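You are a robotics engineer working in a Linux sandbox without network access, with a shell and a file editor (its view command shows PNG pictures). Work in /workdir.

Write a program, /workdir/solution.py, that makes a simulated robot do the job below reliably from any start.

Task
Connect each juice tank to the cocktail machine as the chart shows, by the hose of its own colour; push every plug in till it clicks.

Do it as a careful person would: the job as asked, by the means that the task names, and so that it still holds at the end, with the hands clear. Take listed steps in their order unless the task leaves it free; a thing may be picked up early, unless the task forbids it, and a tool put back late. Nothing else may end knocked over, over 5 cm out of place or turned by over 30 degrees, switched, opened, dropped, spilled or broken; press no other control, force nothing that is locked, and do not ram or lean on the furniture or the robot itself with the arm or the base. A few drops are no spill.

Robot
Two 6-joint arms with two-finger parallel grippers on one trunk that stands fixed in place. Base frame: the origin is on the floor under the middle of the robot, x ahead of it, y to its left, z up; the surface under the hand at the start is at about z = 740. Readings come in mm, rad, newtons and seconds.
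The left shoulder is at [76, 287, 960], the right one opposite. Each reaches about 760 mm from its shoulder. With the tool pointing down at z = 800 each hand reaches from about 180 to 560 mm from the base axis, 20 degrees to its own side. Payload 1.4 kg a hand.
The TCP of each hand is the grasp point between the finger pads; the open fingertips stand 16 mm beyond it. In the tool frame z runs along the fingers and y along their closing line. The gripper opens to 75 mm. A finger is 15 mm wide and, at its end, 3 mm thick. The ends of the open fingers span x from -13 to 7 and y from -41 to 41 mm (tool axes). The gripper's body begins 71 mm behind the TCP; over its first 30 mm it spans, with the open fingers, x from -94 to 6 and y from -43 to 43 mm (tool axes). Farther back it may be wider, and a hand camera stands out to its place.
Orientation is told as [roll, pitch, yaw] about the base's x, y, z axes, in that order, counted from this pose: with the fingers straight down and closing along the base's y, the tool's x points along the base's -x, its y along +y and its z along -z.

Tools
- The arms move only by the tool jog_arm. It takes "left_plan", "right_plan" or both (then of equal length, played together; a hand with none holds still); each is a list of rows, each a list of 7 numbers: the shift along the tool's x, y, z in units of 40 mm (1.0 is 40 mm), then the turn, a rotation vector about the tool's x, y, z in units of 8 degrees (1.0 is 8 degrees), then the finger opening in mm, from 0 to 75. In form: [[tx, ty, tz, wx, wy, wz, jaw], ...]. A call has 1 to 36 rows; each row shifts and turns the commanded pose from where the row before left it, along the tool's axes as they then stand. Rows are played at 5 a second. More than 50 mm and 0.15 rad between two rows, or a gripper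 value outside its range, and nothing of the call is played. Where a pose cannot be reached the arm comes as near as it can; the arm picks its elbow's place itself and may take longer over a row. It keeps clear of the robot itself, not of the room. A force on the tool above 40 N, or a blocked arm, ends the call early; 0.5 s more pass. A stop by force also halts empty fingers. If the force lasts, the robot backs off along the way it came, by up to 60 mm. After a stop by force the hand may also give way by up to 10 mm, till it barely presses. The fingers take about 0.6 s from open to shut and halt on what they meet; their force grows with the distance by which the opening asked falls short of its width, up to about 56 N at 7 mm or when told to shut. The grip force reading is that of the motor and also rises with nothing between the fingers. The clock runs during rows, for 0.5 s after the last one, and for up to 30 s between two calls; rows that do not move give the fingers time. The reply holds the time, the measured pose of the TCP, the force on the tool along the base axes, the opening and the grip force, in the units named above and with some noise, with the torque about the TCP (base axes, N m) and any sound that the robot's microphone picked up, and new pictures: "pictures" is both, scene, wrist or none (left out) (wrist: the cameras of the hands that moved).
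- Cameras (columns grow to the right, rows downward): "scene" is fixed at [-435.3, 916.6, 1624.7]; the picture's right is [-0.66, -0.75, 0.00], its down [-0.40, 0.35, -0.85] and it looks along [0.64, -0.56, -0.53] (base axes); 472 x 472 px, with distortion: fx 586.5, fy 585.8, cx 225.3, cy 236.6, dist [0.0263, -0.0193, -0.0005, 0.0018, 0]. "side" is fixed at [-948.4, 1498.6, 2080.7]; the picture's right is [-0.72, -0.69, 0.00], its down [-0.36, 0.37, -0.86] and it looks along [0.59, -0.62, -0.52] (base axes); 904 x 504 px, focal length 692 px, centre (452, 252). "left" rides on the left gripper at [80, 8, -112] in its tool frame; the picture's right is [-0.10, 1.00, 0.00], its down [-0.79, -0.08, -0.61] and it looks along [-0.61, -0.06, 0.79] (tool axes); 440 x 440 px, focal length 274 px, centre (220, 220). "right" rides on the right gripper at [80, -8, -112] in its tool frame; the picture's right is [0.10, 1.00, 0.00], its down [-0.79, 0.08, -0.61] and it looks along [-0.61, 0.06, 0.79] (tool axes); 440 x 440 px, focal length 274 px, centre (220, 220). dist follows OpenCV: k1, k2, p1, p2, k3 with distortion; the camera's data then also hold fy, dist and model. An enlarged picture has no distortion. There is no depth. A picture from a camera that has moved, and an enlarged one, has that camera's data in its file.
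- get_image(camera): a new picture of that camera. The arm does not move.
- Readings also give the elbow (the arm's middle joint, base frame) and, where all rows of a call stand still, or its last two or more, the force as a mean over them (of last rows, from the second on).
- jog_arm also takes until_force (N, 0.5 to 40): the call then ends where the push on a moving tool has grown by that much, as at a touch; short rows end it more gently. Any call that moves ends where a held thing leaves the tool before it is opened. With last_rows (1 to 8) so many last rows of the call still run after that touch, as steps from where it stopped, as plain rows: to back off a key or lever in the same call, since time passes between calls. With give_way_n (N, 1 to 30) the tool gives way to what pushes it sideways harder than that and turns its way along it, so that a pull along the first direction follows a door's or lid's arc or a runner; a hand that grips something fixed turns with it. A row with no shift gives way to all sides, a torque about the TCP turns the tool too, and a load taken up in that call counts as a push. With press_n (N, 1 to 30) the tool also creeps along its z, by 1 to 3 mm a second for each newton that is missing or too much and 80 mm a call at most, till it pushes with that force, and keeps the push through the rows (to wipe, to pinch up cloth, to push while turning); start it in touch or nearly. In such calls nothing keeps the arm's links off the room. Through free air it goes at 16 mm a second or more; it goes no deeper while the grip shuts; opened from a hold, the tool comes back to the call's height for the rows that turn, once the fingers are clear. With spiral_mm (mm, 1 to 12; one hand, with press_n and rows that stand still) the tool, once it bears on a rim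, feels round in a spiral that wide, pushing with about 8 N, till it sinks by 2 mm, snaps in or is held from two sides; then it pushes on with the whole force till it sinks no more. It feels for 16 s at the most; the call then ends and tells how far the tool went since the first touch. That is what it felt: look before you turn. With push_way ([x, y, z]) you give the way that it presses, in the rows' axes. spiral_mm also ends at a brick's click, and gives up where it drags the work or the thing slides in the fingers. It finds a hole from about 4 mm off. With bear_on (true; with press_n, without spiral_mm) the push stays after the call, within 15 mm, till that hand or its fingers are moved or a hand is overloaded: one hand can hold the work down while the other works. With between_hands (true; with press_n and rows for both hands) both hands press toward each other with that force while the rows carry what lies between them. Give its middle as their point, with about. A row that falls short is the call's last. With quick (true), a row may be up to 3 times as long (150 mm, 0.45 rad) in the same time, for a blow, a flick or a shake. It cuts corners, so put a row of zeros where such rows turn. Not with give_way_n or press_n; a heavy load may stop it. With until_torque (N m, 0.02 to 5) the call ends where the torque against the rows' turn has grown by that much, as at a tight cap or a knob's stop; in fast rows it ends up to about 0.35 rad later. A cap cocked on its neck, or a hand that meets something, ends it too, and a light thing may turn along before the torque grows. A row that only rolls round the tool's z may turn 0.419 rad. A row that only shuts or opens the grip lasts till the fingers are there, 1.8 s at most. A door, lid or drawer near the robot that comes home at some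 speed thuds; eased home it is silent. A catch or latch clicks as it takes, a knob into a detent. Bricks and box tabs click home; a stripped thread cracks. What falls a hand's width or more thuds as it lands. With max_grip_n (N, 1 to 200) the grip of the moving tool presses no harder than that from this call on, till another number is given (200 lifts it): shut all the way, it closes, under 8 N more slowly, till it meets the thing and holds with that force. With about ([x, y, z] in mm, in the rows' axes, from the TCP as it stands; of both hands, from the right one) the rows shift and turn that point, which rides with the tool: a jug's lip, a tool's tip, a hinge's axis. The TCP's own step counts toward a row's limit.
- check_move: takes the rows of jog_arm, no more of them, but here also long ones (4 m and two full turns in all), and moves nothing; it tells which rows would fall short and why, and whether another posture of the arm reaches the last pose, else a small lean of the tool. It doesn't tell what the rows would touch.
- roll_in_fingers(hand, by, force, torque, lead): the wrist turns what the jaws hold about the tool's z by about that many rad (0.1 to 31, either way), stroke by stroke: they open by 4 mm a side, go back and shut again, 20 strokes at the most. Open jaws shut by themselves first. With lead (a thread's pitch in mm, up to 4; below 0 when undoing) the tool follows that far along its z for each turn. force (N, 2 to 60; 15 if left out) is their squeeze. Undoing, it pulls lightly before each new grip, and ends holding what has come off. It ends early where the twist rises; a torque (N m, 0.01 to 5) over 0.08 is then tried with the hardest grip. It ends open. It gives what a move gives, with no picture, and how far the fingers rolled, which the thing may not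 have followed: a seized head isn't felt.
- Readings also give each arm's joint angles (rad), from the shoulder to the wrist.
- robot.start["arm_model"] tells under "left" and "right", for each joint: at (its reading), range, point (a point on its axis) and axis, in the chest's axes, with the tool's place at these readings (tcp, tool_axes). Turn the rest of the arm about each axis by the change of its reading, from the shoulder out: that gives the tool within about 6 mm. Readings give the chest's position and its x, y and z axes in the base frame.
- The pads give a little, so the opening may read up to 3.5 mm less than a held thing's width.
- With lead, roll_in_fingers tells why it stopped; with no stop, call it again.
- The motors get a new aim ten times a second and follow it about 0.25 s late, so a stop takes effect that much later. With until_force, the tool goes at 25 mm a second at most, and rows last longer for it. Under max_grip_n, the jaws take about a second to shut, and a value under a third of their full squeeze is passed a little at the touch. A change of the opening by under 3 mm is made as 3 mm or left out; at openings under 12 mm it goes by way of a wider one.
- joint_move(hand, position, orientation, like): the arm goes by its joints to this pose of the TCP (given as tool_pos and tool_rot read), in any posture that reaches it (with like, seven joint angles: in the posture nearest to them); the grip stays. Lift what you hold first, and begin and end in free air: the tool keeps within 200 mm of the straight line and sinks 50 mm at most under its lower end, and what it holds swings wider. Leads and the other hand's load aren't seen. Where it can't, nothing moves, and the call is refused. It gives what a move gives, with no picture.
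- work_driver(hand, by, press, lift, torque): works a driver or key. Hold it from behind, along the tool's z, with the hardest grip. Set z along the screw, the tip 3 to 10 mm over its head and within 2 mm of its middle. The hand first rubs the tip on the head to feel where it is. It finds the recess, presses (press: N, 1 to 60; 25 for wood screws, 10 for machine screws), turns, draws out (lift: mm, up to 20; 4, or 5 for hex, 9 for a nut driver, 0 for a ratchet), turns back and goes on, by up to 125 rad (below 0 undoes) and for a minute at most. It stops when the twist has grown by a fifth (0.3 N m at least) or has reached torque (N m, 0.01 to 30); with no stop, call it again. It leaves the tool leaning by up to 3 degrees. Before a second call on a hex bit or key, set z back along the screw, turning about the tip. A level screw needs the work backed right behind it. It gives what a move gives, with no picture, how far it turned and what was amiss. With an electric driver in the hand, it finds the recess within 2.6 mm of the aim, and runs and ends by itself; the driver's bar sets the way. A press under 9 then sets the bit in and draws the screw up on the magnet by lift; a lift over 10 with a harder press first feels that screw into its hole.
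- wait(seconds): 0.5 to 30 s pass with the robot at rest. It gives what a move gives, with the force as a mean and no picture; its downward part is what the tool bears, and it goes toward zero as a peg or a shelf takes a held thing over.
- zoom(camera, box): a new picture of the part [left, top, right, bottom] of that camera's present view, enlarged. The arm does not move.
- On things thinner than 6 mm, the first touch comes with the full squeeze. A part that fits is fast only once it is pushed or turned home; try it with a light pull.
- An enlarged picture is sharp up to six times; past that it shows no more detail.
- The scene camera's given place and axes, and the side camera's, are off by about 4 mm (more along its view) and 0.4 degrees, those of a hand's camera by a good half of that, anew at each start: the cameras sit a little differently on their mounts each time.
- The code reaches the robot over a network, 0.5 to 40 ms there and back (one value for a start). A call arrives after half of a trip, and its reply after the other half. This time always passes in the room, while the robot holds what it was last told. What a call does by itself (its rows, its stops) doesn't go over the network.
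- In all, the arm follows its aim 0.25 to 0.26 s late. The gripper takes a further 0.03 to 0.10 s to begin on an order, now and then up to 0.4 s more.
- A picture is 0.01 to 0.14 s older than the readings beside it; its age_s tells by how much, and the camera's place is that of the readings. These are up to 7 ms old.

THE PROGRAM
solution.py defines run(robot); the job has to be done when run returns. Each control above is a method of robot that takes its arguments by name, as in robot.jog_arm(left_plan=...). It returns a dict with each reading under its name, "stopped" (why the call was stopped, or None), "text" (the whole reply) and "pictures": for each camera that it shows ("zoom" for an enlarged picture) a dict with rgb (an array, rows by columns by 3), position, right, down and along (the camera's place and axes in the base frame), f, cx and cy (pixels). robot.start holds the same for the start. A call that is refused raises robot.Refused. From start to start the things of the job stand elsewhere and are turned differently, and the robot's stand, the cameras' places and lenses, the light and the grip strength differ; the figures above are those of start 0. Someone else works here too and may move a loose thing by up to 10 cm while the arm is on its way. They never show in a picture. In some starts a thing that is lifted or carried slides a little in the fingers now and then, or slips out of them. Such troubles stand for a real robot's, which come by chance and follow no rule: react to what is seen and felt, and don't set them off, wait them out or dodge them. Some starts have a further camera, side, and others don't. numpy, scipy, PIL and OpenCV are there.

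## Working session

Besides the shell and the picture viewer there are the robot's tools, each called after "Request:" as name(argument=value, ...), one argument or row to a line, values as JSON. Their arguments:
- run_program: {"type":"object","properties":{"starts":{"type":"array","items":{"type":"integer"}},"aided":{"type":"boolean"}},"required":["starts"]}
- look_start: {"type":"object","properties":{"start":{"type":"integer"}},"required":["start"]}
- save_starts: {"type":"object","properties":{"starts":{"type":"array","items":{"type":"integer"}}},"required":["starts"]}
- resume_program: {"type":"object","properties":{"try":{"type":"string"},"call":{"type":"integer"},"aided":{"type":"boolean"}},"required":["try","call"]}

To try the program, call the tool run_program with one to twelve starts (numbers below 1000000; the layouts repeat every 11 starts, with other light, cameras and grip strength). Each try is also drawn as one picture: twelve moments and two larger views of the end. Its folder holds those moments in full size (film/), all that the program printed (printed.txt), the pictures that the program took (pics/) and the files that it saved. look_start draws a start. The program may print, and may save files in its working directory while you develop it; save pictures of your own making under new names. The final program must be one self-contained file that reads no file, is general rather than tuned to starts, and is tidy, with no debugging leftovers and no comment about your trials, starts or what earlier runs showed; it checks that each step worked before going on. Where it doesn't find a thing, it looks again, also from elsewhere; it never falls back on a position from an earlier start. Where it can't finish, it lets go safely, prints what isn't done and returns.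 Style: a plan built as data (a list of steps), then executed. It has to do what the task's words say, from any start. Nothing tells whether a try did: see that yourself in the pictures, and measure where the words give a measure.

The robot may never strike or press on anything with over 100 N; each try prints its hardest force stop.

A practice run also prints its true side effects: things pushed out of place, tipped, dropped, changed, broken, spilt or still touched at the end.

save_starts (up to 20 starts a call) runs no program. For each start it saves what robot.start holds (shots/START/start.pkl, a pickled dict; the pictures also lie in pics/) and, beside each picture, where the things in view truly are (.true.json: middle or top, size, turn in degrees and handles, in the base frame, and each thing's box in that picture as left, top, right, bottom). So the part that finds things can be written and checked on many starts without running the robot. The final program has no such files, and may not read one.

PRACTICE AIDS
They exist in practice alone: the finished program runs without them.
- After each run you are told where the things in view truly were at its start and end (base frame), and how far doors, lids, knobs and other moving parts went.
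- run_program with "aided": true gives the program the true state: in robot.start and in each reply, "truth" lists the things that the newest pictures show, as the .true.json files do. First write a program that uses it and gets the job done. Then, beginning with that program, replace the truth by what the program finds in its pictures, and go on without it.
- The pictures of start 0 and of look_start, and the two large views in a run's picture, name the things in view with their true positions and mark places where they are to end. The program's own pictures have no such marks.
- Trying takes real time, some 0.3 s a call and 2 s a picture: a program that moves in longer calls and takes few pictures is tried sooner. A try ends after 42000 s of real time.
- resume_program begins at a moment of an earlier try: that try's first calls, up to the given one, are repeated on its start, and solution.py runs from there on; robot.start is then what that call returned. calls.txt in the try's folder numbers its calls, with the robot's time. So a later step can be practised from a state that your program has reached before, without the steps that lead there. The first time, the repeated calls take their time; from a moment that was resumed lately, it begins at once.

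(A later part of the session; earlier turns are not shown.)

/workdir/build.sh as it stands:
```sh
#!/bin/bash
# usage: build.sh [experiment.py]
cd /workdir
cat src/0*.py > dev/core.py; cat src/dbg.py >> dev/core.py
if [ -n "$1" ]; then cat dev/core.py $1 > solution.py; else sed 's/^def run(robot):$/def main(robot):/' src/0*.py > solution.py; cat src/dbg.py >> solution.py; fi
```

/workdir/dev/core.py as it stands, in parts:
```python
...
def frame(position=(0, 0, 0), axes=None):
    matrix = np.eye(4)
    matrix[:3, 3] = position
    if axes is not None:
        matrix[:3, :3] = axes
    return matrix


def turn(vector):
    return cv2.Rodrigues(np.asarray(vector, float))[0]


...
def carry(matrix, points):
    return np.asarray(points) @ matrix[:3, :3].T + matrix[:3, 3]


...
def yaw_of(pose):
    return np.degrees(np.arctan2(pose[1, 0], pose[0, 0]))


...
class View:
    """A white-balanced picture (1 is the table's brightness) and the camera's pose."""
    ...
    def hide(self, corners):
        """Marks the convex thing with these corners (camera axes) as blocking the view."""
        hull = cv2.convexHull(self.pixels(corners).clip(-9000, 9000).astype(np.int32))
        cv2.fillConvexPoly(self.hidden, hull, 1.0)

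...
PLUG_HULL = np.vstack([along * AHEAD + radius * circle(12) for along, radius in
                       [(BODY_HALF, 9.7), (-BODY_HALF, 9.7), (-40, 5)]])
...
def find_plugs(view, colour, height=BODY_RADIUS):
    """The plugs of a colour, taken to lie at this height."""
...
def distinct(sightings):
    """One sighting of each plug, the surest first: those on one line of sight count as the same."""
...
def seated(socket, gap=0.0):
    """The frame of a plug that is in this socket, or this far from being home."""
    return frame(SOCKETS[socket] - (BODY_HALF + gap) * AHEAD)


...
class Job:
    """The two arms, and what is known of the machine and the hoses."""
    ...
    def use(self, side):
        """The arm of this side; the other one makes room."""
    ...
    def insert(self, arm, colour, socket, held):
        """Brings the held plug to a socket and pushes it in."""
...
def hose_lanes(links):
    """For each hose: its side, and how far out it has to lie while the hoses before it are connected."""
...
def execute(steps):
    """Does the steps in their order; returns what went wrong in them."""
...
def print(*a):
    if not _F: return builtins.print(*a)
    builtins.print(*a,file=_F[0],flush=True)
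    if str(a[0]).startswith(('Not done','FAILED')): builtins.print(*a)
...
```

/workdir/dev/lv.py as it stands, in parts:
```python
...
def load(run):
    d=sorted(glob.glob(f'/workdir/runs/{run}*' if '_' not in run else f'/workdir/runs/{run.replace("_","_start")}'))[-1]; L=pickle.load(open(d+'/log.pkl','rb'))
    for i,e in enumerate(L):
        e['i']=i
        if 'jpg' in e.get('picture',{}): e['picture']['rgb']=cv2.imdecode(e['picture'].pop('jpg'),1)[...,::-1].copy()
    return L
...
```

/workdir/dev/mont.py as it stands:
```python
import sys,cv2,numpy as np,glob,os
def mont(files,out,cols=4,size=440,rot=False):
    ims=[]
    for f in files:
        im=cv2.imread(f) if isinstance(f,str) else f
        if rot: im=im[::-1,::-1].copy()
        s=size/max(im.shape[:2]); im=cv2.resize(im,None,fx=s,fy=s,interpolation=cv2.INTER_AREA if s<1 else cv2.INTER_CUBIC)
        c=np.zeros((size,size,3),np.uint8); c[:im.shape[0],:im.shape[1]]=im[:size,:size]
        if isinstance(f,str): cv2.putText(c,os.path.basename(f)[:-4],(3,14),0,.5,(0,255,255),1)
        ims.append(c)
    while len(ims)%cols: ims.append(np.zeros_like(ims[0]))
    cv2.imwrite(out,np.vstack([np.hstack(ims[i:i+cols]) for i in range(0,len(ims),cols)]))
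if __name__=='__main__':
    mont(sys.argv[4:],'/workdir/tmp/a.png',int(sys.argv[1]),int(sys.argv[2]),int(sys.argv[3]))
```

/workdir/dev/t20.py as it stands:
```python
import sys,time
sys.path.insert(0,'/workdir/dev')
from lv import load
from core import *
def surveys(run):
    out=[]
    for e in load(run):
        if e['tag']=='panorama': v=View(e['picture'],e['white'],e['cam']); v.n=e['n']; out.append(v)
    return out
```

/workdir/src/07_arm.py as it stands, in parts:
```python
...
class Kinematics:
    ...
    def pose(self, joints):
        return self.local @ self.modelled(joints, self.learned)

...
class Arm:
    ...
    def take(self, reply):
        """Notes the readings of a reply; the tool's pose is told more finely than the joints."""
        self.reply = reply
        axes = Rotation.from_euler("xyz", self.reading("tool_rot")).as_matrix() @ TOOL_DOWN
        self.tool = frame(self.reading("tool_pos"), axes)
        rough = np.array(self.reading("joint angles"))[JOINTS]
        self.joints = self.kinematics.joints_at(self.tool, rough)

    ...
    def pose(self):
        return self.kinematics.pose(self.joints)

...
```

```bash
cd /workdir && cat src/07_arm.py src/dbg.py; cat dev/mkresume.py dev/t28.py dev/x_stress.py
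```

```text
# ---------------------------------------------------------------- the arms

def find_fingertip(brightness, expected):
    """The pixel of a finger's dark point against the table, near the expected one, or None."""
    steps = np.arange(-24, 24.1, 0.5)
    pixels = expected + np.stack(np.meshgrid(steps, steps), -1)
    patch = sample(brightness, pixels)
    table, finger = np.median(patch[:16]), np.percentile(patch[-16:], 20)
    labels = cv2.connectedComponents((patch < (table + finger) / 2).astype(np.uint8))[1]
    foot = labels[-16:].ravel()
    dark = labels == np.bincount(foot, foot > 0).argmax()
    top = dark.any(1).argmax()
    if finger > 0.75 * table or not 2 < top < 74 or not 18 < dark[top + 20].sum() < 36:
        return None
    return pixels[top, 0] + [np.nonzero(dark[top:top + 3])[1].mean() / 2, -0.25]


def clears_machine(pose):
    """Whether the hand is clear of the machine and the tanks in this pose."""
    x, y, z = carry(pose, HAND_CORNERS).T
    return ((x < -2) | (z > np.where(np.abs(y) < 140, 90, 175))).all()


class Kinematics:
    """Where the tool and the camera are for given joint readings, learned from pictures.

    What is learned: the robot's stand (0-5), the joints' offsets (6-11), their sag (12-15) and
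    the camera's turn on its mount (16-18).
    """

    def __init__(self, start, side):
        model, chest = start["arm_model"][side], np.array(start["chest position"])
        self.rest = np.array(model["at"])[JOINTS]
        self.limits = np.array(model["range"])[JOINTS]
        self.axes = unit(np.array(model["axis"])[JOINTS])
        self.points = np.array(model["point"])[JOINTS] + chest
        self.tool = frame(model["tcp"] + chest,
                          Rotation.from_matrix(np.array(model["tool_axes"]).T).as_matrix())
        picture = start["pictures"][side]
        axes = np.array([picture[key] for key in ("right", "down", "along")]).T
        camera = frame(picture["position"], Rotation.from_matrix(axes).as_matrix())
        self.mount = self.given_mount = np.linalg.inv(self.tool) @ camera
        self.forget()

    def forget(self):
        self.learned = np.zeros(19)
        self.doubt = np.diag(np.r_[30, 45, 3, np.radians([0.3, 0.3, 4] + [2.0] * 5 + [3.0]),
                                   0.01, 0.01, 0.01, 0.01, np.radians([0.4] * 3)] ** 2)
        self.local = np.eye(4)

    def chain(self, joints):
        """The tool's pose as the robot reads it, and the joints' axes and points."""
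        link, axes, points = np.eye(4), [], []
        for axis, point, angle in zip(self.axes, self.points, joints - self.rest):
            axes.append(link[:3, :3] @ axis)
            points.append(carry(link, point))
            rotation = turn(axis * angle)
            link = link @ frame(point - rotation @ point, rotation)
        return link @ self.tool, np.array(axes), np.array(points)

    def modelled(self, joints, learned):
        tool, axes, points = self.chain(joints)
        weight = np.cross(carry(tool, (-40, 0, -120)) - points, (0, 0, -1)) / 250
        sag = np.r_[0, learned[12:16], 0] * (weight * axes).sum(1)
        machine = frame((470, 0, 740)) @ twist(learned[:6])
        return np.linalg.inv(machine) @ self.chain(joints + learned[6:12] + sag)[0]

    def pose(self, joints):
        return self.local @ self.modelled(joints, self.learned)

    def camera(self, joints, learned):
        return self.modelled(joints, learned) @ self.mount @ frame(axes=turn(learned[16:]))

    def eye(self):
        """The camera's frame in the tool's."""
        return self.mount @ frame(axes=turn(self.learned[16:]))

    def find_mount(self, views, opening):
        """Learns where the camera sits, from the open fingers' tips in pictures of the table."""
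        tips = (FINGERTIP + [0, opening / 2, 0]) * [[1, 1, 1], [1, -1, 1]]
        tips, view = carry(np.linalg.inv(self.given_mount), tips), views[0]
        stack = np.sort([view.grey + view.chroma for view in views], axis=0)
        for brightness in stack[[-2, -1, len(stack) // 2]]:
            seen = [find_fingertip(brightness, pixel) for pixel in view.pixels(tips)]
            if any(pixel is None for pixel in seen):
                continue
            gaps, jacobian = slopes(lambda x: (view.pixels(tips - x) - seen).ravel(), np.zeros(3))
            error = -np.linalg.lstsq(jacobian, gaps, rcond=None)[0]
            print("  mount", error, gaps + jacobian @ error)  # DBG
            if np.abs(gaps + jacobian @ error).max() < 1.0 and np.abs(error).max() < 14:
                self.mount = self.given_mount @ frame(error)
                return True
        return False

    def correct(self, view, joints):
        """Finds the pose of a new picture and learns from it; tells whether that worked."""
        view.pose = guess = self.camera(joints, self.learned)
        jacobian = slopes(lambda p: between(guess, self.camera(joints, p)), self.learned)[1]
        slack = spread(1.0, 0.25)
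        information = locate(view, jacobian @ self.doubt @ jacobian.T + slack)
        if information is None:
            view.pose = self.local @ guess
            return False
        noise = slack + np.linalg.inv(information + np.linalg.inv(spread(100, 30)))
        learned = self.learned
        for _ in range(2):
            gap, jacobian = slopes(lambda p: between(view.pose, self.camera(joints, p)), learned)
            gain = self.doubt @ jacobian.T @ np.linalg.inv(jacobian @ self.doubt @ jacobian.T + noise)
            learned = self.learned - gain @ (gap + jacobian @ (self.learned - learned))
        self.learned, self.doubt = learned, self.doubt - gain @ jacobian @ self.doubt
        self.local = view.pose @ np.linalg.inv(self.camera(joints, learned))
        view.surprise = between(guess, view.pose)  # DBG
        return True

    def joints_at(self, tool, joints):
        """The joint angles, close to these, that belong to a pose as the robot reads it."""
        for _ in range(4):
            joints = joints + np.linalg.solve(self.jacobian(joints), between(self.chain(joints)[0], tool))
        return joints

    def solve(self, target, joints):
        """The readings at which the tool has the target pose, or None if out of reach."""
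        scale = np.r_[1, 1, 1, 200, 200, 200]
        for _ in range(40):
            gap = between(self.pose(joints), target) * scale
            if np.abs(gap).max() < 0.02:
                inside = (joints > self.limits[:, 0] + 0.04) & (joints < self.limits[:, 1] - 0.04)
                return joints if inside.all() else None
            jacobian = self.jacobian(joints) * scale[:, None]
            step = np.linalg.solve(jacobian.T @ jacobian + np.eye(6), jacobian.T @ gap)
            joints = joints + step * min(1, 0.3 / np.abs(step).max())
        return None

    def jacobian(self, joints):
        """The tool's twist, in its own axes, for each joint's turn."""
        tool, axes, points = self.chain(joints)
        return np.c_[np.cross(axes, tool[:3, 3] - points) @ tool[:3, :3], axes @ tool[:3, :3]].T


class Arm:
    """One arm with its gripper and its camera."""

    def __init__(self, robot, side):
        self.robot, self.side, self.sign = robot, side, 1 if side == "left" else -1
        self.kinematics = Kinematics(robot.start, side)
        self.take(robot.start)
        self.aim = self.tool  # the commanded pose, in the robot's own terms
        self.lead = np.zeros(6)  # by how much each joint is commanded beyond its goal
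        self.jaw = WIDE
        self.heard = ""  # the sounds during the last move
        self.offsets = [np.array([0.0, 0.6])]  # where, in y and z, seated plugs seemed off their sockets

    def reading(self, name):
        return self.reply[f"{self.side}_{name}"]

    def take(self, reply):
        """Notes the readings of a reply; the tool's pose is told more finely than the joints."""
        self.reply = reply
        axes = Rotation.from_euler("xyz", self.reading("tool_rot")).as_matrix() @ TOOL_DOWN
        self.tool = frame(self.reading("tool_pos"), axes)
        rough = np.array(self.reading("joint angles"))[JOINTS]
        self.joints = self.kinematics.joints_at(self.tool, rough)

    @property
    def pose(self):
        return self.kinematics.pose(self.joints)

    @property
    def force(self):
        """The force on the tool."""
        return np.array(self.reply.get(f"{self.side}_mean force", self.reading("contact_force")))

    @property
    def holding(self):
        return self.jaw < OPEN and self.reading("opening") > 8

    def mirrored(self, position, yaw, pitch):
        """This hand's version of a pose that is told for the left one."""
        return hand_pose(np.multiply(position, (1, self.sign, 1)), self.sign * yaw, pitch)

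    def joints_for(self, pose, near=None):
        joints = self.kinematics.solve(pose, self.joints if near is None else near)
        if joints is None:
            raise Trouble(f"the {self.side} arm can't reach {pose[:3, 3].round()}")
        return joints

    def path_through(self, poses):
        path = [self.joints]
        for pose in poses:
            path.append(self.joints_for(pose, path[-1]))
        return path

    def rows_for(self, path, step):
        """Rows that lead the commanded pose through these joint angles in straight lines."""
        rows, here = [], self.aim
        for joints, stride in zip(path, np.broadcast_to(step, len(path))):
            aim = self.kinematics.chain(joints)[0]
            whole = between(here, aim)
            count = int(max(np.linalg.norm(whole[:3]), 330 * np.linalg.norm(whole[3:])) / stride) + 1
            poses = [here @ twist(whole * i / count) for i in range(count + 1)]
            for part in map(between, poses, poses[1:]):
                rows.append([*part[:3] / 40, *np.degrees(part[3:]) / 8, self.jaw])
            here = aim
        return np.array(rows).tolist()

    def still(self, count):
        return [[0, 0, 0, 0, 0, 0, self.jaw]] * count

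    def play(self, rows):
        try:
            self.take(self.robot.jog_arm(**{f"{self.side}_plan": rows}))
        except self.robot.Refused as refusal:
            raise Trouble(f"the {self.side} arm refuses a move: {refusal}") from refusal
        note("jog", self, rows=rows)  # DBG

    def steer(self, path, step, rest=1):
        """Plays the commanded pose through these joint angles; tells whether nothing stopped it."""
        rows = self.rows_for(path, step) + self.still(rest)
        self.aim = self.kinematics.chain(path[-1])[0]
        self.heard = ""
        for first in range(0, len(rows), 36):
            self.play(rows[first:first + 36])
            self.heard += str(self.reply.get("heard", ""))
            if self.reply["stopped"] or "out of reach" in self.reply["text"]:
                print("   STOP", self.reply["stopped"], self.reply["text"].split("\n")[-1])  # DBG
                self.relax()
                return False
        return True

    def relax(self):
        """Makes the pose at which the arm stands its commanded pose."""
        self.aim = self.tool
        with suppress(self.robot.Refused):
            self.take(self.robot.joint_move(hand=self.side, position=self.reading("tool_pos"),
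                                            orientation=self.reading("tool_rot"),
                                            like=self.reading("joint angles")))
        note("relax", self)  # DBG

    def reaches(self, *poses):
        """Whether the arm could go through these poses, clear of the machine and of itself."""
        try:
            plan = {f"{self.side}_plan": self.rows_for(self.path_through(poses)[1:], 150)}
            return (all(map(clears_machine, poses))
                    and "every row is in reach" in self.robot.check_move(**plan)["text"])
        except (Trouble, self.robot.Refused):
            return False

    def move(self, *poses, step=30.0):
        """Goes through the poses, aiming beyond each by what the joints trail."""
        path = np.array(self.path_through(poses))
        leads = FRICTION * np.clip(np.diff(path, axis=0) / 0.005, -1, 1)
        self.lead = leads[-1]
        if not self.steer(path[1:] + leads, step, 2):
            raise Trouble(f"the {self.side} arm was stopped on its way")

    def glide(self, pose, run_up, point, tolerance):
        """Brings a point of the tool exactly to its place in a pose.

        The joints stick in small steps, but a longer stroke ends alike each time: so the stroke
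        from run_up away is repeated, each time aimed off by what the last one missed.
        """
        _, far, goal = self.path_through([shifted(pose, *run_up), pose])
        slack = FRICTION * np.sign(goal - far)
        self.lead = slack.copy()
        for gain in (0.75, 0.5, 0.4, 0.3, 0.3, 0.3, 0.3, 0.3):
            if not self.steer([far - slack, far + self.lead, goal + self.lead], [20, 20, 5]):
                raise Trouble(f"the {self.side} arm was stopped near its goal")
            miss = carry(self.pose, point) - carry(pose, point)
            note("miss", miss=miss)  # DBG
            if (np.abs(miss) < tolerance).all() or np.linalg.norm(miss) > 15:
                break
            self.lead += self.joints_for(shifted(pose, *-gain * miss), goal) - goal
        if np.abs(miss).max() > 5:
            raise Trouble(f"the {self.side} hand is held off its goal by {miss.round()} mm")

    def go_on(self, pose, step):
        """Continues the last stroke to this pose."""
        if not self.steer([self.joints_for(pose) + self.lead], step):
            raise Trouble(f"the {self.side} arm was stopped at {self.pose[:3, 3].round()}")

    def push(self, pose, point, force, most):
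        """In this pose, presses a point of the tool on with a force, by loading each soft joint."""
        own = pose[:3, :3].T @ force
        torques = self.kinematics.jacobian(self.joints).T @ np.r_[own, np.cross(point, own)]
        goal, load = self.joints_for(pose) + self.lead, torques / STIFFNESS
        while np.abs(goal + load - self.joints).max() > most and np.abs(load).max() > 0.01:
            load *= 0.99
        return self.steer([goal + load], 25 if most <= MOST_LEAD else 45, 3)

    def set_jaw(self, width):
        self.jaw = float(width)
        self.play(self.still(3))

    def grasp(self, hand, held, grip):
        """Comes down to a pose and shuts the fingers; returns the plug's frame in the tool's."""
        self.jaw = grip.jaw
        self.glide(shifted(hand, z=22), 9 * hand[:3, 1] + [0, 0, 18], PINCH, (2.0, 1.5, 2.0))
        aim = hand
        for _ in range(4):
            self.go_on(aim, 6)
            miss = carry(self.pose, PINCH) - carry(hand, PINCH)
            show("  down", self, miss)  # DBG
            if miss[2] < 1.5 or self.force[2] > 4 + min(miss[2], 5):
                break
            aim = shifted(aim, *-miss.clip(-7, 7))
        if self.force[2] > 11:
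            self.relax()
        held = np.linalg.inv(self.pose) @ hand @ held
        held[1, 3] = 0.0
        shut, least, most = (0, 14, 17.5) if grip.along == BY_BODY else (3, 4.5, 17.5)
        self.set_jaw(shut)
        show("  shut", self)  # DBG
        if not least < self.reading("opening") < most:
            raise Trouble("the fingers didn't get their hold")
        return held

    def lift(self, held, height):
        """Draws a held plug off the machine, and up to this height if it is lower."""
        start, (x, _, z) = self.pose, (self.pose @ held)[:3, 3]
        back, up = min(0, -50 - x), max(height - z, 5)
        self.move(shifted(start, back / 2, 0, min(up, 10)), shifted(start, back, 0, up), step=15)
        show("  lifted", self)  # DBG
        if self.force[2] < -CAUGHT:
            self.move(start, step=15)
            self.let_go()
            raise Trouble("a hose holds the plug back")

    def lay(self, held, goal):
        """Carries a held plug to a place on the table."""
        down = goal @ np.linalg.inv(upright(held))
        down = shifted(down, z=2 + max(0, 1 - carry(down, FINGERTIP)[2]))
        self.move(shifted(down, z=self.pose[2, 3] - down[2, 3]), down, step=[12, 8])
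        show("  laid", self)  # DBG

    def rise(self, height=110.0):
        """Draws the empty hand up: a little backward at first, or else as it can."""
        for back, aside in [(15, 0), (0, 0), (-10, 40)]:
            pose = self.pose
            if pose[2, 3] > height - 15:
                return
            first = shifted(pose, *-back * pose[:2, 2], 28)
            with suppress(Trouble):
                self.move(*[first] * (not aside),
                          shifted(first, 0, self.sign * aside, height - first[2, 3]), step=20)

    def let_go(self):
        self.set_jaw(max(self.jaw, OPEN))
        self.rise()

    def photograph(self):
        """A picture of the hand camera at rest, with the fingers marked in it."""
        self.take(self.robot.wait(seconds=0.5))
        picture = self.robot.get_image(camera=self.side)["pictures"][self.side]
        view = View(picture, pose=self.pose @ self.kinematics.eye())
        self.hide_fingers(view)
        note("look", self, view=view, picture=picture)  # DBG
        return view

    def look(self, hidden=()):
        """A picture whose pose is corrected by the machine's front, where that shows.

        Plugs with the frames in hidden may stand between the camera and the machine.
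        """
        view = self.photograph()
        for plug in hidden:
            view.hide(carry(np.linalg.inv(view.pose) @ plug, PLUG_HULL))
        view.located = self.kinematics.correct(view, self.joints)
        LOG[-1].update(cam=view.pose, located=view.located, pose=self.pose)  # DBG
        return view

    def zoom(self, view, point, times):
        """An enlarged picture round a point, from the pose of the view just taken."""
        half = view.size / times / 2
        middle = np.clip(view.project(point) + 0.5, half, view.size - half)
        box = np.r_[middle - half, middle + half].round().astype(int).tolist()
        picture = self.robot.zoom(camera=self.side, box=box)["pictures"]["zoom"]
        close = View(picture, view.white, view.pose)
        self.hide_fingers(close)
        note("zoom", self, view=close, picture=picture)  # DBG
        return close

    def panorama(self, view):
        """The table's part of the view just taken, enlarged; the fingers step aside for each strip."""
        zooms, strips = [], []
        for left, columns, jaw in [(0, slice(300), 0), (99, slice(120, 320), WIDE), (198, slice(140, None), 0)]:
            self.set_jaw(jaw)
            zooms.append(self.robot.zoom(camera=self.side, box=[left, 0, left + 242, 242])["pictures"]["zoom"])
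            strips.append(zooms[-1]["rgb"][:, columns])
        picture = zooms[0] | {"rgb": np.hstack(strips)}
        note("panorama", self, view=View(picture, view.white, view.pose), picture=picture)  # DBG
        return View(picture, view.white, view.pose)

    def hide_fingers(self, view):
        inverse, gap = np.linalg.inv(self.kinematics.eye()), self.reading("opening") / 2
        for sign in (1, -1):
            corners = [(x, sign * (gap + y), z) for x, y, z in
                       [(-12, -0.3, 16), (7, 0.5, 16.5), (7, 4.5, 16.5), (10, -0.3, -5),
                        (10, -0.3, -71), (10, 27, -71), (-50, -0.3, -71), (-50, 27, -71)]]
            view.hide(carry(inverse, corners))
        view.hide(carry(inverse, [(x, y, z) for x in (10, -90) for y in (-60, 60)
                                  for z in (-62, -100)]))


import pickle, time, os
LOG=[]; T0=time.time()
import builtins,sys
_F=[]
def print(*a):
    if not _F: return builtins.print(*a)
    builtins.print(*a,file=_F[0],flush=True)
    if str(a[0]).startswith(('Not done','FAILED')): builtins.print(*a)
np.set_printoptions(suppress=True,linewidth=170,precision=2)
class Abort(Exception): pass
MAXCALLS=1900
def note(tag,arm=None,**kw):
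    if arm is not None and arm.robot._n>MAXCALLS: raise Abort
    d=dict(tag=tag,wall=time.time()-T0,**kw)
    if arm is not None:
        d.update(side=arm.side,reply={k:v for k,v in arm.reply.items() if k!='pictures'},aim=arm.aim.copy(),pose=arm.pose,joints=arm.joints,jaw=arm.jaw,learned=arm.kinematics.learned.copy(),eye=arm.kinematics.eye(),n=getattr(arm.robot,'_n',None))
    if 'view' in d:
        v=d.pop('view'); d['cam']=v.pose.copy(); d['white']=v.white; d['located']=getattr(v,'located',None); d['surprise']=getattr(v,'surprise',None)
        if not hasattr(v,'marks'): v.marks=[]
        d['_view']=v; d['hidden']=np.packbits(v.hidden>0)
    if 'picture' in d:
        d['picture']=dict(d['picture']); d['picture']['jpg']=cv2.imencode('.jpg',np.ascontiguousarray(d['picture'].pop('rgb')[...,::-1]),[cv2.IMWRITE_JPEG_QUALITY,96,cv2.IMWRITE_JPEG_SAMPLING_FACTOR,cv2.IMWRITE_JPEG_SAMPLING_FACTOR_444])[1]
    LOG.append(d)
    for e in [e for e in LOG if '_view' in e][:-6]: e['marks']=e.pop('_view').marks
def dump():
    for e in LOG:
        if '_view' in e: e['marks']=e.pop('_view').marks
    pickle.dump(LOG,open('log.pkl','wb'))
def run(robot):
    LOG.append(dict(tag='start',start=robot.start)); _F.append(open('dbg.txt','w'))
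    try: main(robot)
    except Abort: builtins.print('ABORTED at call',robot._n)
    finally: dump(); print('wall',round(time.time()-T0))
def show(tag,a,*extra):
    p=a.pose; r=a.reply
    print(tag,'n%d'%a.robot._n,p[:3,3].round(1),'p%.0f'%np.degrees(np.arctan2(np.hypot(p[0,2],p[1,2]),-p[2,2])),'F',a.force.round(0),'o',a.reading('opening'),*[e.round(1) if hasattr(e,'round') else e for e in extra])
# mkresume.py RUN_START CALL 'plugged sockets' 'steps'  -> dev/x_resume.py
import sys,pickle,base64,numpy as np
r,n,plugged,steps=sys.argv[1],int(sys.argv[2]),sys.argv[3],sys.argv[4]
L=pickle.load(open(f'/workdir/runs/{r.replace("_","_start")}/log.pkl','rb'))
st=dict(L[0]['start']); st.pop('truth',None); st['pictures']={k:{a:b for a,b in v.items() if a!='rgb'} for k,v in st['pictures'].items()}
last={s:[e for e in L if e.get('side')==s and e['n']<=n][-1] for s in ('left','right')}
blob=base64.b64encode(pickle.dumps((st,{s:(e['learned'],e['eye']) for s,e in last.items()}))).decode()
open('/workdir/dev/x_resume.py','w').write(f'''
import base64
def main(robot):
    st,state=pickle.loads(base64.b64decode("{blob}"))
    job=Job(type("R",(),dict(start=st)))
    reply=robot.wait(seconds=0.5)
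    for s,a in job.arms.items():
        a.robot=robot; k=a.kinematics; k.learned=state[s][0]; k.mount=state[s][1]@frame(axes=turn(k.learned[16:]).T); k.doubt*=0.003; a.take(reply); a.aim=a.tool
    job.links=dict(green=(3,0),red=(5,1),orange=(6,2),yellow=(4,9),blue=(7,10),purple=(8,11))
    col={{s:c for c,l in job.links.items() for s in l}}
    job.plugged={{s:col[s] for s in [{plugged}]}}; job.clicked=set(job.plugged); lanes=hose_lanes(job.links)
    job.use("right")
    execute([{steps}])
''')
import sys,time
sys.path.insert(0,'/workdir/dev')
from lv import load
from t21 import *
def views(r,a,b):
    for e in load(r):
        if e['tag']=='look' and a<=e['n']<=b:
            v=View(e['picture'],e['white'],e['cam']); v.hidden=np.unpackbits(e['hidden'])[:440*440].reshape(440,440).astype(np.float32); v.n=e['n']; yield v
d=lambda P:[(*p.pose[:3,3].round().astype(int).tolist(),round(yaw_of(p.pose)),round(float(p.sure),1)) for p in P]
for c,a,b in [('yellow',703,735),('purple',1276,1305)]:
    for v in views('027_3',a,b):
        P=[p for z in (8.5,30,52) for p in find_plugs(v,c,z)]; print(v.n,len(P),d(distinct(P)))
for r in ['027_2','027_3']:
    print(r,[(i,h.colour[0]) for i,v in enumerate(surveys(r)[:15]) for H in [list(find_hoses(v,LANES))] for h in H if snares(h,H)])

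# practice only: other layouts are made by moving plugs at random, and slips by opening the fingers
def main(robot):
    rng=np.random.default_rng(int(robot.start['pictures']['scene']['rgb'].sum()))
    job=Job(robot)
    execute([(job.learn,"right"),(job.learn,"left"),(job.read_chart,)])
    for colour in rng.choice(list(HUES),SCRAMBLES,replace=False):
        d=rng.uniform([-40,-100],[40,100]); yaw=rng.uniform(-35,35); colour=str(colour)
        try:
            ends,_=job.find(colour)
            for p in sorted([e.pose for e in ends],key=lambda p:-p[1,3]*d[1]):
                spot=frame((np.clip(p[0,3]+d[0],-130,-45),np.clip(p[1,3]+d[1],-470,470),BODY_RADIUS+4),heading(yaw))
                now,around=job.find(colour)
                job.shift(min(now,key=lambda e:np.linalg.norm(e.pose[:3,3]-p[:3,3])),around,spot,OVER_LOOSE)
        except Trouble as t:
            print('scramble:',t); job.active.let_go()
    print('SCRAMBLED'); job.last_seen.clear()
    def drop(arm):
        print('  SLIP at',arm.pose[:3,3].round()); jaw=arm.jaw; arm.set_jaw(30); arm.set_jaw(jaw)
    measure,lift=Job.measure,Arm.lift
    def measure2(self,arm,colour,held):
        if rng.random()<SLIPS: drop(arm)
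        return measure(self,arm,colour,held)
    def lift2(self,held,height):
        lift(self,held,height)
        if rng.random()<SLIPS/2: drop(self)
    Job.measure,Arm.lift=measure2,lift2
    execute(hose_steps(job))
    for t in execute(last_checks(job))+execute([(job.park,s) for s in job.arms]): print('Not done',t)
SCRAMBLES,SLIPS=2,0.12
```

```bash
cd /workdir && cat > dev/t29.py <<'EOF'
import sys,time
sys.path.insert(0,'/workdir/dev')
from lv import load
from t21 import *
def views(r,a,b,plugged):
    for e in load(r):
        if e['tag']=='look' and a<=e['n']<=b:
            v=View(e['picture'],e['white'],e['cam']); v.hidden=np.unpackbits(e['hidden'])[:440*440].reshape(440,440).astype(np.float32); v.n=e['n']
            for s in plugged: v.hide(carry(np.linalg.inv(v.pose)@seated(s),PLUG_HULL))
            yield v
d=lambda P:[(*p.pose[:3,3].round().astype(int).tolist(),round(yaw_of(p.pose)),round(float(p.sure),1)) for p in P]
for c,a,b,pl in [('yellow',703,735,[4]),('purple',1276,1305,[8])]:
    for v in views('027_3',a,b,pl):
        P=[p for z in (8.5,30,52) for p in find_plugs(v,c,z)]; print(v.n,len(P),d(distinct(P)))
EOF
python3 dev/t29.py 2>&1 | cut -c1-200 | tail -24; cat dev/ed.py; cat dev/m.sh
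```

```text
710 5 [(-70, -100, 8, -29, 1.0), (-50, 32, 52, -1, 0.9)]
717 4 [(-70, -99, 8, -28, 1.0), (-50, 31, 52, 11, 1.0)]
720 2 [(-70, -99, 8, -30, 1.0)]
723 3 [(-70, -99, 8, -30, 1.0), (-11, -198, 52, 67, 0.3)]
729 5 [(-70, -100, 8, -28, 1.0), (-50, 32, 52, 2, 1.0)]
735 3 [(-70, -99, 8, -29, 1.0), (-14, -197, 52, -107, 0.3)]
1278 0 []
1281 0 []
1284 2 [(-26, -81, 52, 36, 1.0)]
1287 0 []
1290 1 [(-25, -81, 52, 33, 0.9)]
1293 0 []
1299 1 [(-9, -96, 30, 30, 0.5)]
def sub(path, old, new):
    path='/workdir/'+path
    s=open(path).read(); assert s.count(old)==1, (path, old, s.count(old)); open(path,'w').write(s.replace(old,new))
def cut(path,a,b,new):
    s=open(path).read(); i=s.index(a); j=s.index(b,i) if b else len(s)
    open(path,'w').write(s[:i]+new+s[j:])
#!/bin/bash
# only the unusual lines
for r in "$@"; do echo "== $r"; f=/workdir/runs/${r/_/_start}/dbg.txt
grep -n "" $f | grep "SLIP\|SCRAM\|Not done\|Trying\|sweep\|shift\|FAILED\|STOP\|  move\|light\|press again\|wall" | sed "s/[(),']//g; s/  */ /g; s/\[ /[/g; s/ \]/]/g; s/Trying again/!!/; s/\. / /g; s/\.\]/]/g" | cut -c1-90
done
```

```bash
cd /workdir && grep -n "" runs/027_start1/dbg.txt | grep -n "n9[3-7][0-9]\|SLIP\|STEP" | tail -22 | cut -c1-170; sed -n 955,962p runs/027_start1/calls.txt | cut -c1-150; python3 dev/mkresume.py 027_1 959 '6,5,3,0,1,2,4,9,7,8,11' '(job.connect,"blue",10)' && ./build.sh dev/x_resume.py
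```

```text
302:302:STEP connect ['purple', 11] call 829
309:309:  SLIP at [ -81. -231.   33.]
325:325:STEP connect ['blue', 10] call 890
338:338:  laid n930 [ -90.2 -224.9   18.1] p32 F [0. 1. 1.] o 15.4
342:342:  down n945 [ -91.6 -218.2   16.8] p46 F [0. 2. 2.] o 27.2 [-1.2 -0.8  0.3]
343:343:  shut n946 [ -91.5 -218.3   16.3] p46 F [-0.  1.  3.] o 15.2
344:344:  lifted n947 [ -91.2 -217.6   34.8] p46 F [-0. -0. -2.] o 15.2
345:345:  SLIP at [ -64. -232.   73.]
404:404:STEP connect ['purple', 11] call 1147
407:407:STEP connect ['blue', 10] call 1151
468:468:STEP connect ['yellow', 9] call 1377
471:471:STEP connect ['purple', 8] call 1381
474:474:STEP connect ['blue', 7] call 1385
477:477:STEP connect ['orange', 6] call 1389
480:480:STEP connect ['red', 5] call 1393
483:483:STEP connect ['yellow', 4] call 1397
486:486:STEP connect ['green', 3] call 1404
489:489:STEP connect ['orange', 2] call 1408
492:492:STEP connect ['red', 1] call 1412
495:495:STEP connect ['green', 0] call 1416
498:498:STEP park ['left'] call 1420
499:499:STEP park ['right'] call 1422
955 1252.8 s jog_arm
956 1253.8 s wait
957 1253.8 s get_image
958 1253.9 s zoom
959 1255.5 s jog_arm
960 1256.5 s wait
961 1256.5 s get_image
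962 1258.1 s jog_arm
```

Request:
resume_program(
  try="027_start1",
  call=959,
  aided=true,
)

```text
start 1: the program ran to its end; ended at 1356 s after 79 calls; force stops 0; side effects: none; picture: runs/028_start1/film.png
truly, at the start (base frame, mm): green hose middle [253.0, 306.0, 744.0]; green hose plug middle [368.0, 330.0, 748.0], turned -93.0 degrees; green hose plug middle [365.0, 271.0, 748.0], turned -93.0 degrees; red hose middle [281.0, 180.0, 746.0]; red hose plug middle [389.0, 204.0, 748.0], turned -92.0 degrees; red hose plug middle [395.0, 182.0, 749.0], turned -76.0 degrees; orange hose middle [304.0, 89.0, 744.0]; orange hose plug middle [419.0, 105.0, 748.0], turned -97.0 degrees; orange hose plug middle [415.0, 48.0, 748.0], turned -96.0 degrees; yellow hose middle [329.0, 33.0, 751.0]; yellow hose plug middle [429.0, -19.0, 749.0], turned 54.0 degrees; yellow hose plug middle [428.0, 11.0, 750.0], turned 88.0 degrees; blue hose middle [269.0, -161.0, 744.0]; blue hose plug middle [373.0, -221.0, 748.0], turned -106.0 degrees; blue hose plug middle [380.0, -168.0, 748.0], turned -111.0 degrees; purple hose middle [281.0, -337.0, 744.0]
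truly, at the end (base frame, mm): green hose middle [385.0, 228.0, 766.0]; green hose plug middle [492.0, 337.0, 780.0], turned -91.0 degrees; green hose plug middle [480.0, 101.0, 780.0], turned -94.0 degrees; red hose middle [383.0, 140.0, 766.0]; red hose plug middle [488.0, 257.0, 780.0], turned -91.0 degrees; red hose plug middle [476.0, 11.0, 780.0], turned -94.0 degrees; orange hose middle [374.0, 76.0, 763.0]; orange hose plug middle [484.0, 177.0, 780.0], turned -92.0 degrees; orange hose plug middle [474.0, -34.0, 780.0], turned -94.0 degrees; yellow hose middle [375.0, -70.0, 768.0]; yellow hose plug middle [478.0, 55.0, 780.0], turned 89.0 degrees; yellow hose plug middle [465.0, -201.0, 780.0], turned 86.0 degrees; blue hose middle [360.0, -174.0, 764.0]; blue hose plug middle [462.0, -282.0, 780.0], turned -93.0 degrees; blue hose plug middle [472.0, -80.0, 780.0], turned -92.0 degrees; purple hose middle [361.0, -237.0, 767.0]
```

```bash
cd /workdir && cut -c1-170 runs/028_start1/dbg.txt; cat dev/pick.py | head -20
```

```text
STEP connect ['blue', 10] call 5
  scan -270 True [('b', -35, -197, -27, 0.9)]
  scan -197 True []
  scan -197 True [('b', -35, -197, -26, 0.8)]
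  tow blue [ -35. -197.] 30 (-178-160j) -38 46 0.61
  down n35 [-177.9 -160.    16.6] p0 F [-1.  1.  2.] o 27.0 [ 0.1 -0.4 -0.4]
  shut n36 [-176.3 -160.2   16.3] p1 F [-0.  1.  2.] o 5.6
  lifted n37 [-176.4 -158.9   34.4] p1 F [-0. -0. -2.] o 5.6
  laid n38 [-222.7 -156.8   18.3] p2 F [ 1. -0.  1.] o 5.6
  scan -270 True [('b', -110, -219, -55, 1.0)]
  scan -219 True [('b', -110, -220, -55, 1.0)]
  hover [-109.53 -219.53    9.16] -55 1 0.97 True -2.0 46.0 0.0 -0.0 27.0 0.0 2.0
  down n56 [-115.9 -209.1   16.5] p45 F [0. 1. 2.] o 27.2 [-0.   1.4 -0.1]
  shut n57 [-115.7 -208.6   16.5] p45 F [0. 1. 3.] o 15.2
  lifted n58 [-116.8 -209.1   33.2] p45 F [-0. -0. -2.] o 15.2
  held [-0.2   0.38  0.49 -0.22  0.15] 0.87 True [-3.47 -1.48 44.64]
  touch n69 [ -40.  -270.6   47.2] p45 F [-3.  1.  2.] o 15.2 [-0.2  0.1  0.1]
  push 8 n70 [ -31.7 -271.    49.3] p45 F [-9.  0.  0.] o 15.2 [ 8.2 -0.4  2.4] 
  push 15 n71 [ -27.7 -270.9   50. ] p45 F [-19.   1.   3.] o 15.2 [12.3 -0.2  3.4] 
  push 26 n72 [ -21.7 -270.5   52.1] p46 F [-22.   1.  -2.] o 15.2 [18.4  0.3  6. ] snap
  eased n74 [ -27.  -269.4   47.4] p45 F [ 2.  0. -0.] o 15.2 [12.9  1.6  0.5]
  scan -270 True []
  gap 10 0.85 [-0.02  0.51  0.05] 0.95 True
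wall 2649
# pick.py cols size RUN_START:n,n,n ...  -> first look at or after call n
import sys
sys.path.insert(0,'/workdir/dev')
from lv import *
cols,size=int(sys.argv[1]),int(sys.argv[2]); ims=[]
for a in sys.argv[3:]:
    r,ns=a.split(':'); L=load(r)
    for n in ns.split(','):
        tag='zoom' if n.endswith('z') else 'look'; n=int(n.rstrip('z'))
        P=[e for e in L if e['tag']==tag and e['n']>=n] or [e for e in L if e['tag']==tag][-1:]
        im=draw(P[0],size/440,0); cv2.putText(im,r,(3,34),0,.6,(0,255,255),2); ims.append(im)
mont(ims,'/workdir/tmp/a.png',cols,size)
```

```bash
cd /workdir && for r in 5 3 2; do echo == $r; grep "SLIP\|STEP\|SCRAM" runs/027_start$r/dbg.txt | cut -c1-60 | tr '\n' ';' | sed 's/STEP //g; s/connect //g' | cut -c1-1100; echo; done; sed -n 836,846p runs/027_start5/calls.txt | tr '\n' ';'; echo; sed -n 1264,1274p runs/027_start3/calls.txt| tr '\n' ';'; echo; sed -n 335,343p runs/027_start2/calls.txt| tr '\n' ';'
```

```text
== 5
learn ['right'] call 1;learn ['left'] call 22;read_chart [] call 43;SCRAMBLED;arrange [-280] call 114;arrange [280] call 198;arrange [0] call 313;arrange [190] call 372;['orange', 6] call 384;  SLIP at [-62.  20.  69.];clear ['orange', 52, 82] call 451;arrange [270] call 457;['red', 5] call 466;clear ['red', 142, 182] call 505;clear ['orange', 52, 82] call 508;arrange [350] call 511;['green', 3] call 520;arrange [350] call 557;['green', 0] call 557;['red', 1] call 594;['orange', 2] call 636;  SLIP at [-64. 151.  71.];arrange [-190] call 728;['yellow', 4] call 740;arrange [-190] call 786;['yellow', 9] call 798;  SLIP at [ -63. -149.   75.];  SLIP at [-83. -56.  63.];  SLIP at [-70. -28.  28.];arrange [-270] call 1049;['blue', 7] call 1058;clear ['blue', 142, 228] call 1097;arrange [-350] call 1100;['purple',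 8] call 1109;arrange [-350] call 1154;['purple', 11] call 1154;  SLIP at [ -67. -310.   71.];  SLIP at [ -69. -310.   71.];['blue', 10] call 1270;['purple', 11] call 1310;['blue', 10] call 1314;['yellow', 9] call 1318;['purple', 8] call 1548;['blue', 7] call 1552;['orange', 6] cal

== 3
learn ['right'] call 1;learn ['left'] call 22;read_chart [] call 43;SCRAMBLED;arrange [-280] call 124;arrange [280] call 242;arrange [0] call 305;arrange [190] call 317;['orange', 6] call 329;clear ['orange', 52, 82] call 370;arrange [270] call 390;['red', 5] call 399;clear ['red', 142, 182] call 436;clear ['orange', 52, 82] call 439;arrange [350] call 442;['green', 3] call 451;arrange [350] call 488;['green', 0] call 488;['red', 1] call 527;['orange', 2] call 567;  SLIP at [-64. 153.  73.];arrange [-190] call 662;['yellow', 4] call 674;  SLIP at [-62.  30.  77.];arrange [-190] call 789;['yellow', 9] call 801;arrange [-270] call 1132;['blue', 7] call 1141;clear ['blue', 142, 228] call 1182;arrange [-350] call 1185;['purple', 8] call 1194;  SLIP at [ -65. -150.   77.];arrange [-350] call 1268;['purple', 11] call 1268;['blue', 10] call 1685;['purple', 11] call 1724;

== 2
learn ['right'] call 1;learn ['left'] call 22;read_chart [] call 43;SCRAMBLED;arrange [-280] call 121;arrange [280] call 181;  SLIP at [-116.  333.   60.];arrange [0] call 339;arrange [190] call 399;['orange', 6] call 411;clear ['orange', 52, 82] call 450;arrange [270] call 456;['red', 5] call 465;clear ['red', 142, 182] call 504;clear ['orange', 52, 82] call 524;arrange [350] call 527;  SLIP at [-93. 158.  60.];  SLIP at [-91. 179.  60.];['green', 3] call 872;arrange [350] call 935;['green', 0] call 935;['red', 1] call 1047;['orange', 2] call 1086;arrange [-190] call 1126;['yellow', 4] call 1138;arrange [-190] call 1188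;['yellow', 9] call 1200;arrange [-270] call 1236;['blue', 7] call 1245;clear ['blue', 142, 228] call 1282;arrange [-350] call 1285;['purple', 8] call 1294;arrange [-350] call 1334;['purple', 11] call 1334;['blue', 10] call 1373;['purple', 11] call 1451;['blue', 10] call 1455;['yellow', 9] call 1459;['purple', 8] call 1463;['blue', 7] call 1467;['orange', 6] call 1471;['red', 5] call 1475;['yellow', 4] call 1479;['green', 3] call 1486;['orange', 2] call 1490;['red', 1

836 1100.5 s jog_arm;837 1102.0 s jog_arm;838 1104.8 s jog_arm;839 1105.8 s wait;840 1105.8 s get_image;841 1105.9 s zoom;842 1108.1 s jog_arm;843 1109.1 s wait;844 1109.1 s get_image;845 1110.0 s joint_move;846 1113.3 s jog_arm;
1264 1700.1 s jog_arm;1265 1701.1 s wait;1266 1701.1 s get_image;1267 1701.2 s zoom;1268 1703.8 s jog_arm;1269 1704.8 s wait;1270 1704.8 s get_image;1271 1704.9 s zoom;1272 1706.9 s jog_arm;1273 1707.9 s wait;1274 1707.9 s get_image;
335 470.4 s jog_arm;336 470.4 s zoom;337 471.9 s jog_arm;338 471.9 s zoom;339 473.3 s joint_move;340 475.2 s jog_arm;341 476.0 s joint_move;342 479.1 s jog_arm;343 480.1 s wait;
```

```bash
cd /workdir && cat > dev/mkresume.py <<'EOF'
# mkresume.py (RUN_START CALL 'plugged sockets' 'steps')...  -> dev/x_resume.py
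import sys,pickle,base64,numpy as np
A=sys.argv[1:]; cases=[]
for r,n,plugged,steps in zip(A[::4],A[1::4],A[2::4],A[3::4]):
    n=int(n)
    L=pickle.load(open(f'/workdir/runs/{r.replace("_","_start")}/log.pkl','rb'))
    st=dict(L[0]['start']); st.pop('truth',None); st['pictures']={k:{a:b for a,b in v.items() if a!='rgb'} for k,v in st['pictures'].items()}
    last={s:[e for e in L if e.get('side')==s and e['n']<=n][-1] for s in ('left','right')}
    cases.append((max(e['reply']['t'] for e in last.values()),st,{s:(e['learned'],e['eye']) for s,e in last.items()},plugged,steps))
blob=base64.b64encode(pickle.dumps(cases)).decode()
open('/workdir/dev/x_resume.py','w').write(f'''
import base64
def main(robot):
    reply=robot.wait(seconds=0.5)
    t,st,state,plugged,steps=min(pickle.loads(base64.b64decode("{blob}")),key=lambda c:abs(c[0]-reply['t']))
    job=Job(type("R",(),dict(start=st)))
    for s,a in job.arms.items():
        a.robot=robot; k=a.kinematics; k.learned=state[s][0]; k.mount=state[s][1]@frame(axes=turn(k.learned[16:]).T); k.doubt*=0.003; a.take(reply); a.aim=a.tool
    job.links=dict(green=(3,0),red=(5,1),orange=(6,2),yellow=(4,9),blue=(7,10),purple=(8,11))
    col={{s:c for c,l in job.links.items() for s in l}}
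    job.plugged={{s:col[s] for s in eval('['+plugged+']')}}; job.clicked=set(job.plugged); lanes=hose_lanes(job.links)
    job.use("right")
    execute(eval('['+steps+']'))
''')
EOF
python3 dev/mkresume.py 027_5 842 '6,5,3,0,1,2,4' '(job.connect,"yellow",9)' 027_3 1268 '6,5,3,0,1,2,4,9,7,8' '(job.connect,"purple",11)' 027_2 338 '' '(job.arrange,280,lanes),(job.arrange,0,lanes)' && ./build.sh dev/x_resume.py; grep -n "yellow', 9\] call 801" -A75 runs/027_start3/dbg.txt | grep "FAILED\|gap 9\|snap" | cut -c1-120; grep -n "FAILED" runs/027_start3/dbg.txt
```

```text
368:FAILED the yellow plug isn't home in its tank
542:FAILED the purple plug isn't home in its tank
```

```bash
cd /workdir && python3 dev/mkresume.py 027_5 842 '6,5,3,0,1,2,4' '(job.connect,"yellow",9)' 027_3 1268 '6,5,3,0,1,2,4,7,8' '(job.connect,"purple",11),(job.connect,"blue",10),(job.connect,"yellow",9)' 027_2 338 '' '(job.arrange,280,lanes),(job.arrange,0,lanes)' && ./build.sh dev/x_resume.py
```

```text
(no output)
```

Request:
resume_program(
  try="027_start5",
  call=842,
  aided=true,
)

```text
start 5: the program ran to its end; ended at 1213 s after 78 calls; force stops 0; side effects: none; picture: runs/029_start5/film.png
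truly, at the start (base frame, mm): green hose middle [288.0, 340.0, 744.0]; green hose plug middle [400.0, 375.0, 748.0], turned -87.0 degrees; green hose plug middle [402.0, 316.0, 748.0], turned -87.0 degrees; red hose middle [301.0, 218.0, 746.0]; red hose plug middle [413.0, 268.0, 748.0], turned -78.0 degrees; red hose plug middle [412.0, 214.0, 749.0], turned -76.0 degrees; orange hose middle [297.0, 127.0, 747.0]; orange hose plug middle [411.0, 119.0, 748.0], turned -108.0 degrees; orange hose plug middle [402.0, 73.0, 748.0], turned -105.0 degrees; yellow hose middle [260.0, -11.0, 744.0]; yellow hose plug middle [357.0, -78.0, 748.0], turned -110.0 degrees; yellow hose plug middle [377.0, -21.0, 748.0], turned -110.0 degrees; blue hose middle [298.0, -201.0, 744.0]; blue hose plug middle [403.0, -252.0, 748.0], turned -101.0 degrees; blue hose plug middle [415.0, -194.0, 748.0], turned -101.0 degrees; purple hose middle [254.0, -324.0, 744.0]
truly, at the end (base frame, mm): green hose middle [367.0, 204.0, 767.0]; green hose plug middle [475.0, 312.0, 780.0], turned -92.0 degrees; green hose plug middle [462.0, 76.0, 780.0], turned -95.0 degrees; red hose middle [364.0, 116.0, 766.0]; red hose plug middle [471.0, 232.0, 780.0], turned -92.0 degrees; red hose plug middle [457.0, -14.0, 780.0], turned -95.0 degrees; orange hose middle [356.0, 52.0, 763.0]; orange hose plug middle [467.0, 152.0, 780.0], turned -93.0 degrees; orange hose plug middle [454.0, -59.0, 780.0], turned -94.0 degrees; yellow hose middle [353.0, -90.0, 769.0]; yellow hose plug middle [444.0, -226.0, 780.0], turned -95.0 degrees; yellow hose plug middle [459.0, 30.0, 780.0], turned -92.0 degrees; blue hose middle [270.0, -280.0, 744.0]; blue hose plug middle [383.0, -318.0, 749.0], turned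 -98.0 degrees; blue hose plug middle [380.0, -275.0, 748.0], turned -102.0 degrees; purple hose middle [273.0, -392.0, 744.0]
```

Request:
resume_program(
  try="027_start2",
  call=338,
  aided=true,
)

```text
start 2: the program ran to its end; ended at 682 s after 157 calls; force stops 0; side effects: none; picture: runs/030_start2/film.png
truly, at the start (base frame, mm): green hose middle [250.0, 377.0, 747.0]; green hose plug middle [349.0, 350.0, 751.0], turned 85.0 degrees; green hose plug middle [340.0, 314.0, 749.0], turned 47.0 degrees; red hose middle [282.0, 221.0, 744.0]; red hose plug middle [391.0, 261.0, 748.0], turned -86.0 degrees; red hose plug middle [398.0, 201.0, 748.0], turned -84.0 degrees; orange hose middle [290.0, 88.0, 744.0]; orange hose plug middle [407.0, 84.0, 748.0], turned -107.0 degrees; orange hose plug middle [390.0, 27.0, 748.0], turned -107.0 degrees; yellow hose middle [258.0, -47.0, 744.0]; yellow hose plug middle [370.0, -81.0, 748.0], turned -93.0 degrees; yellow hose plug middle [373.0, -22.0, 748.0], turned -93.0 degrees; blue hose middle [268.0, -178.0, 744.0]; blue hose plug middle [367.0, -242.0, 748.0], turned -108.0 degrees; blue hose plug middle [385.0, -185.0, 748.0], turned -108.0 degrees; purple hose middle [291.0, -418.0, 744.0]
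truly, at the end (base frame, mm): green hose middle [255.0, 408.0, 745.0]; green hose plug middle [358.0, 365.0, 750.0], turned 86.0 degrees; green hose plug middle [380.0, 438.0, 749.0], turned 92.0 degrees; red hose middle [298.0, 398.0, 749.0]; red hose plug middle [427.0, 362.0, 749.0], turned -118.0 degrees; red hose plug middle [331.0, 275.0, 749.0], turned -149.0 degrees; orange hose middle [290.0, 88.0, 744.0]; orange hose plug middle [407.0, 84.0, 749.0], turned -107.0 degrees; orange hose plug middle [390.0, 30.0, 748.0], turned -104.0 degrees; yellow hose middle [297.0, -89.0, 744.0]; yellow hose plug middle [410.0, -111.0, 749.0], turned -86.0 degrees; yellow hose plug middle [409.0, -58.0, 748.0], turned -89.0 degrees; blue hose middle [298.0, -251.0, 744.0]; blue hose plug middle [412.0, -275.0, 749.0], turned -89.0 degrees; blue hose plug middle [410.0, -224.0, 748.0], turned -90.0 degrees; purple hose middle [291.0, -418.0, 744.0]
```

Request:
resume_program(
  try="027_start3",
  call=1268,
  aided=true,
)

```text
start 3: the program ran to its end; ended at 2568 s after 647 calls; force stops 1, the hardest at 45 N; side effects: none; picture: runs/031_start3/film.png
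truly, at the start (base frame, mm): green hose middle [297.0, 370.0, 744.0]; green hose plug middle [403.0, 420.0, 748.0], turned -79.0 degrees; green hose plug middle [414.0, 361.0, 748.0], turned -79.0 degrees; red hose middle [277.0, 157.0, 744.0]; red hose plug middle [375.0, 221.0, 748.0], turned -72.0 degrees; red hose plug middle [394.0, 164.0, 748.0], turned -72.0 degrees; orange hose middle [301.0, 19.0, 744.0]; orange hose plug middle [397.0, 87.0, 748.0], turned -70.0 degrees; orange hose plug middle [418.0, 31.0, 748.0], turned -70.0 degrees; yellow hose middle [281.0, -97.0, 744.0]; yellow hose plug middle [398.0, -103.0, 748.0], turned -79.0 degrees; yellow hose plug middle [387.0, -45.0, 748.0], turned -79.0 degrees; blue hose middle [286.0, -235.0, 746.0]; blue hose plug middle [363.0, -153.0, 749.0], turned -28.0 degrees; blue hose plug middle [338.0, -136.0, 748.0], turned -43.0 degrees; purple hose middle [284.0, -269.0, 746.0]
truly, at the end (base frame, mm): green hose middle [360.0, 246.0, 768.0]; green hose plug middle [459.0, 374.0, 780.0], turned -88.0 degrees; green hose plug middle [459.0, 137.0, 780.0], turned -90.0 degrees; red hose middle [360.0, 173.0, 767.0]; red hose plug middle [460.0, 294.0, 780.0], turned -88.0 degrees; red hose plug middle [462.0, 47.0, 780.0], turned -91.0 degrees; orange hose middle [359.0, 106.0, 760.0]; orange hose plug middle [460.0, 214.0, 780.0], turned -88.0 degrees; orange hose plug middle [462.0, 1.0, 780.0], turned -88.0 degrees; yellow hose middle [396.0, 96.0, 760.0]; yellow hose plug middle [462.0, 92.0, 780.0], turned -89.0 degrees; yellow hose plug middle [389.0, -19.0, 749.0], turned -176.0 degrees; blue hose middle [358.0, -145.0, 762.0]; blue hose plug middle [466.0, -246.0, 780.0], turned -90.0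 degrees; blue hose plug middle [463.0, -44.0, 780.0], turned -89.0 degrees; purple hose middle [362.0, -207.0, 766.0]
FAILED the yellow plug isn't home in its tank
```

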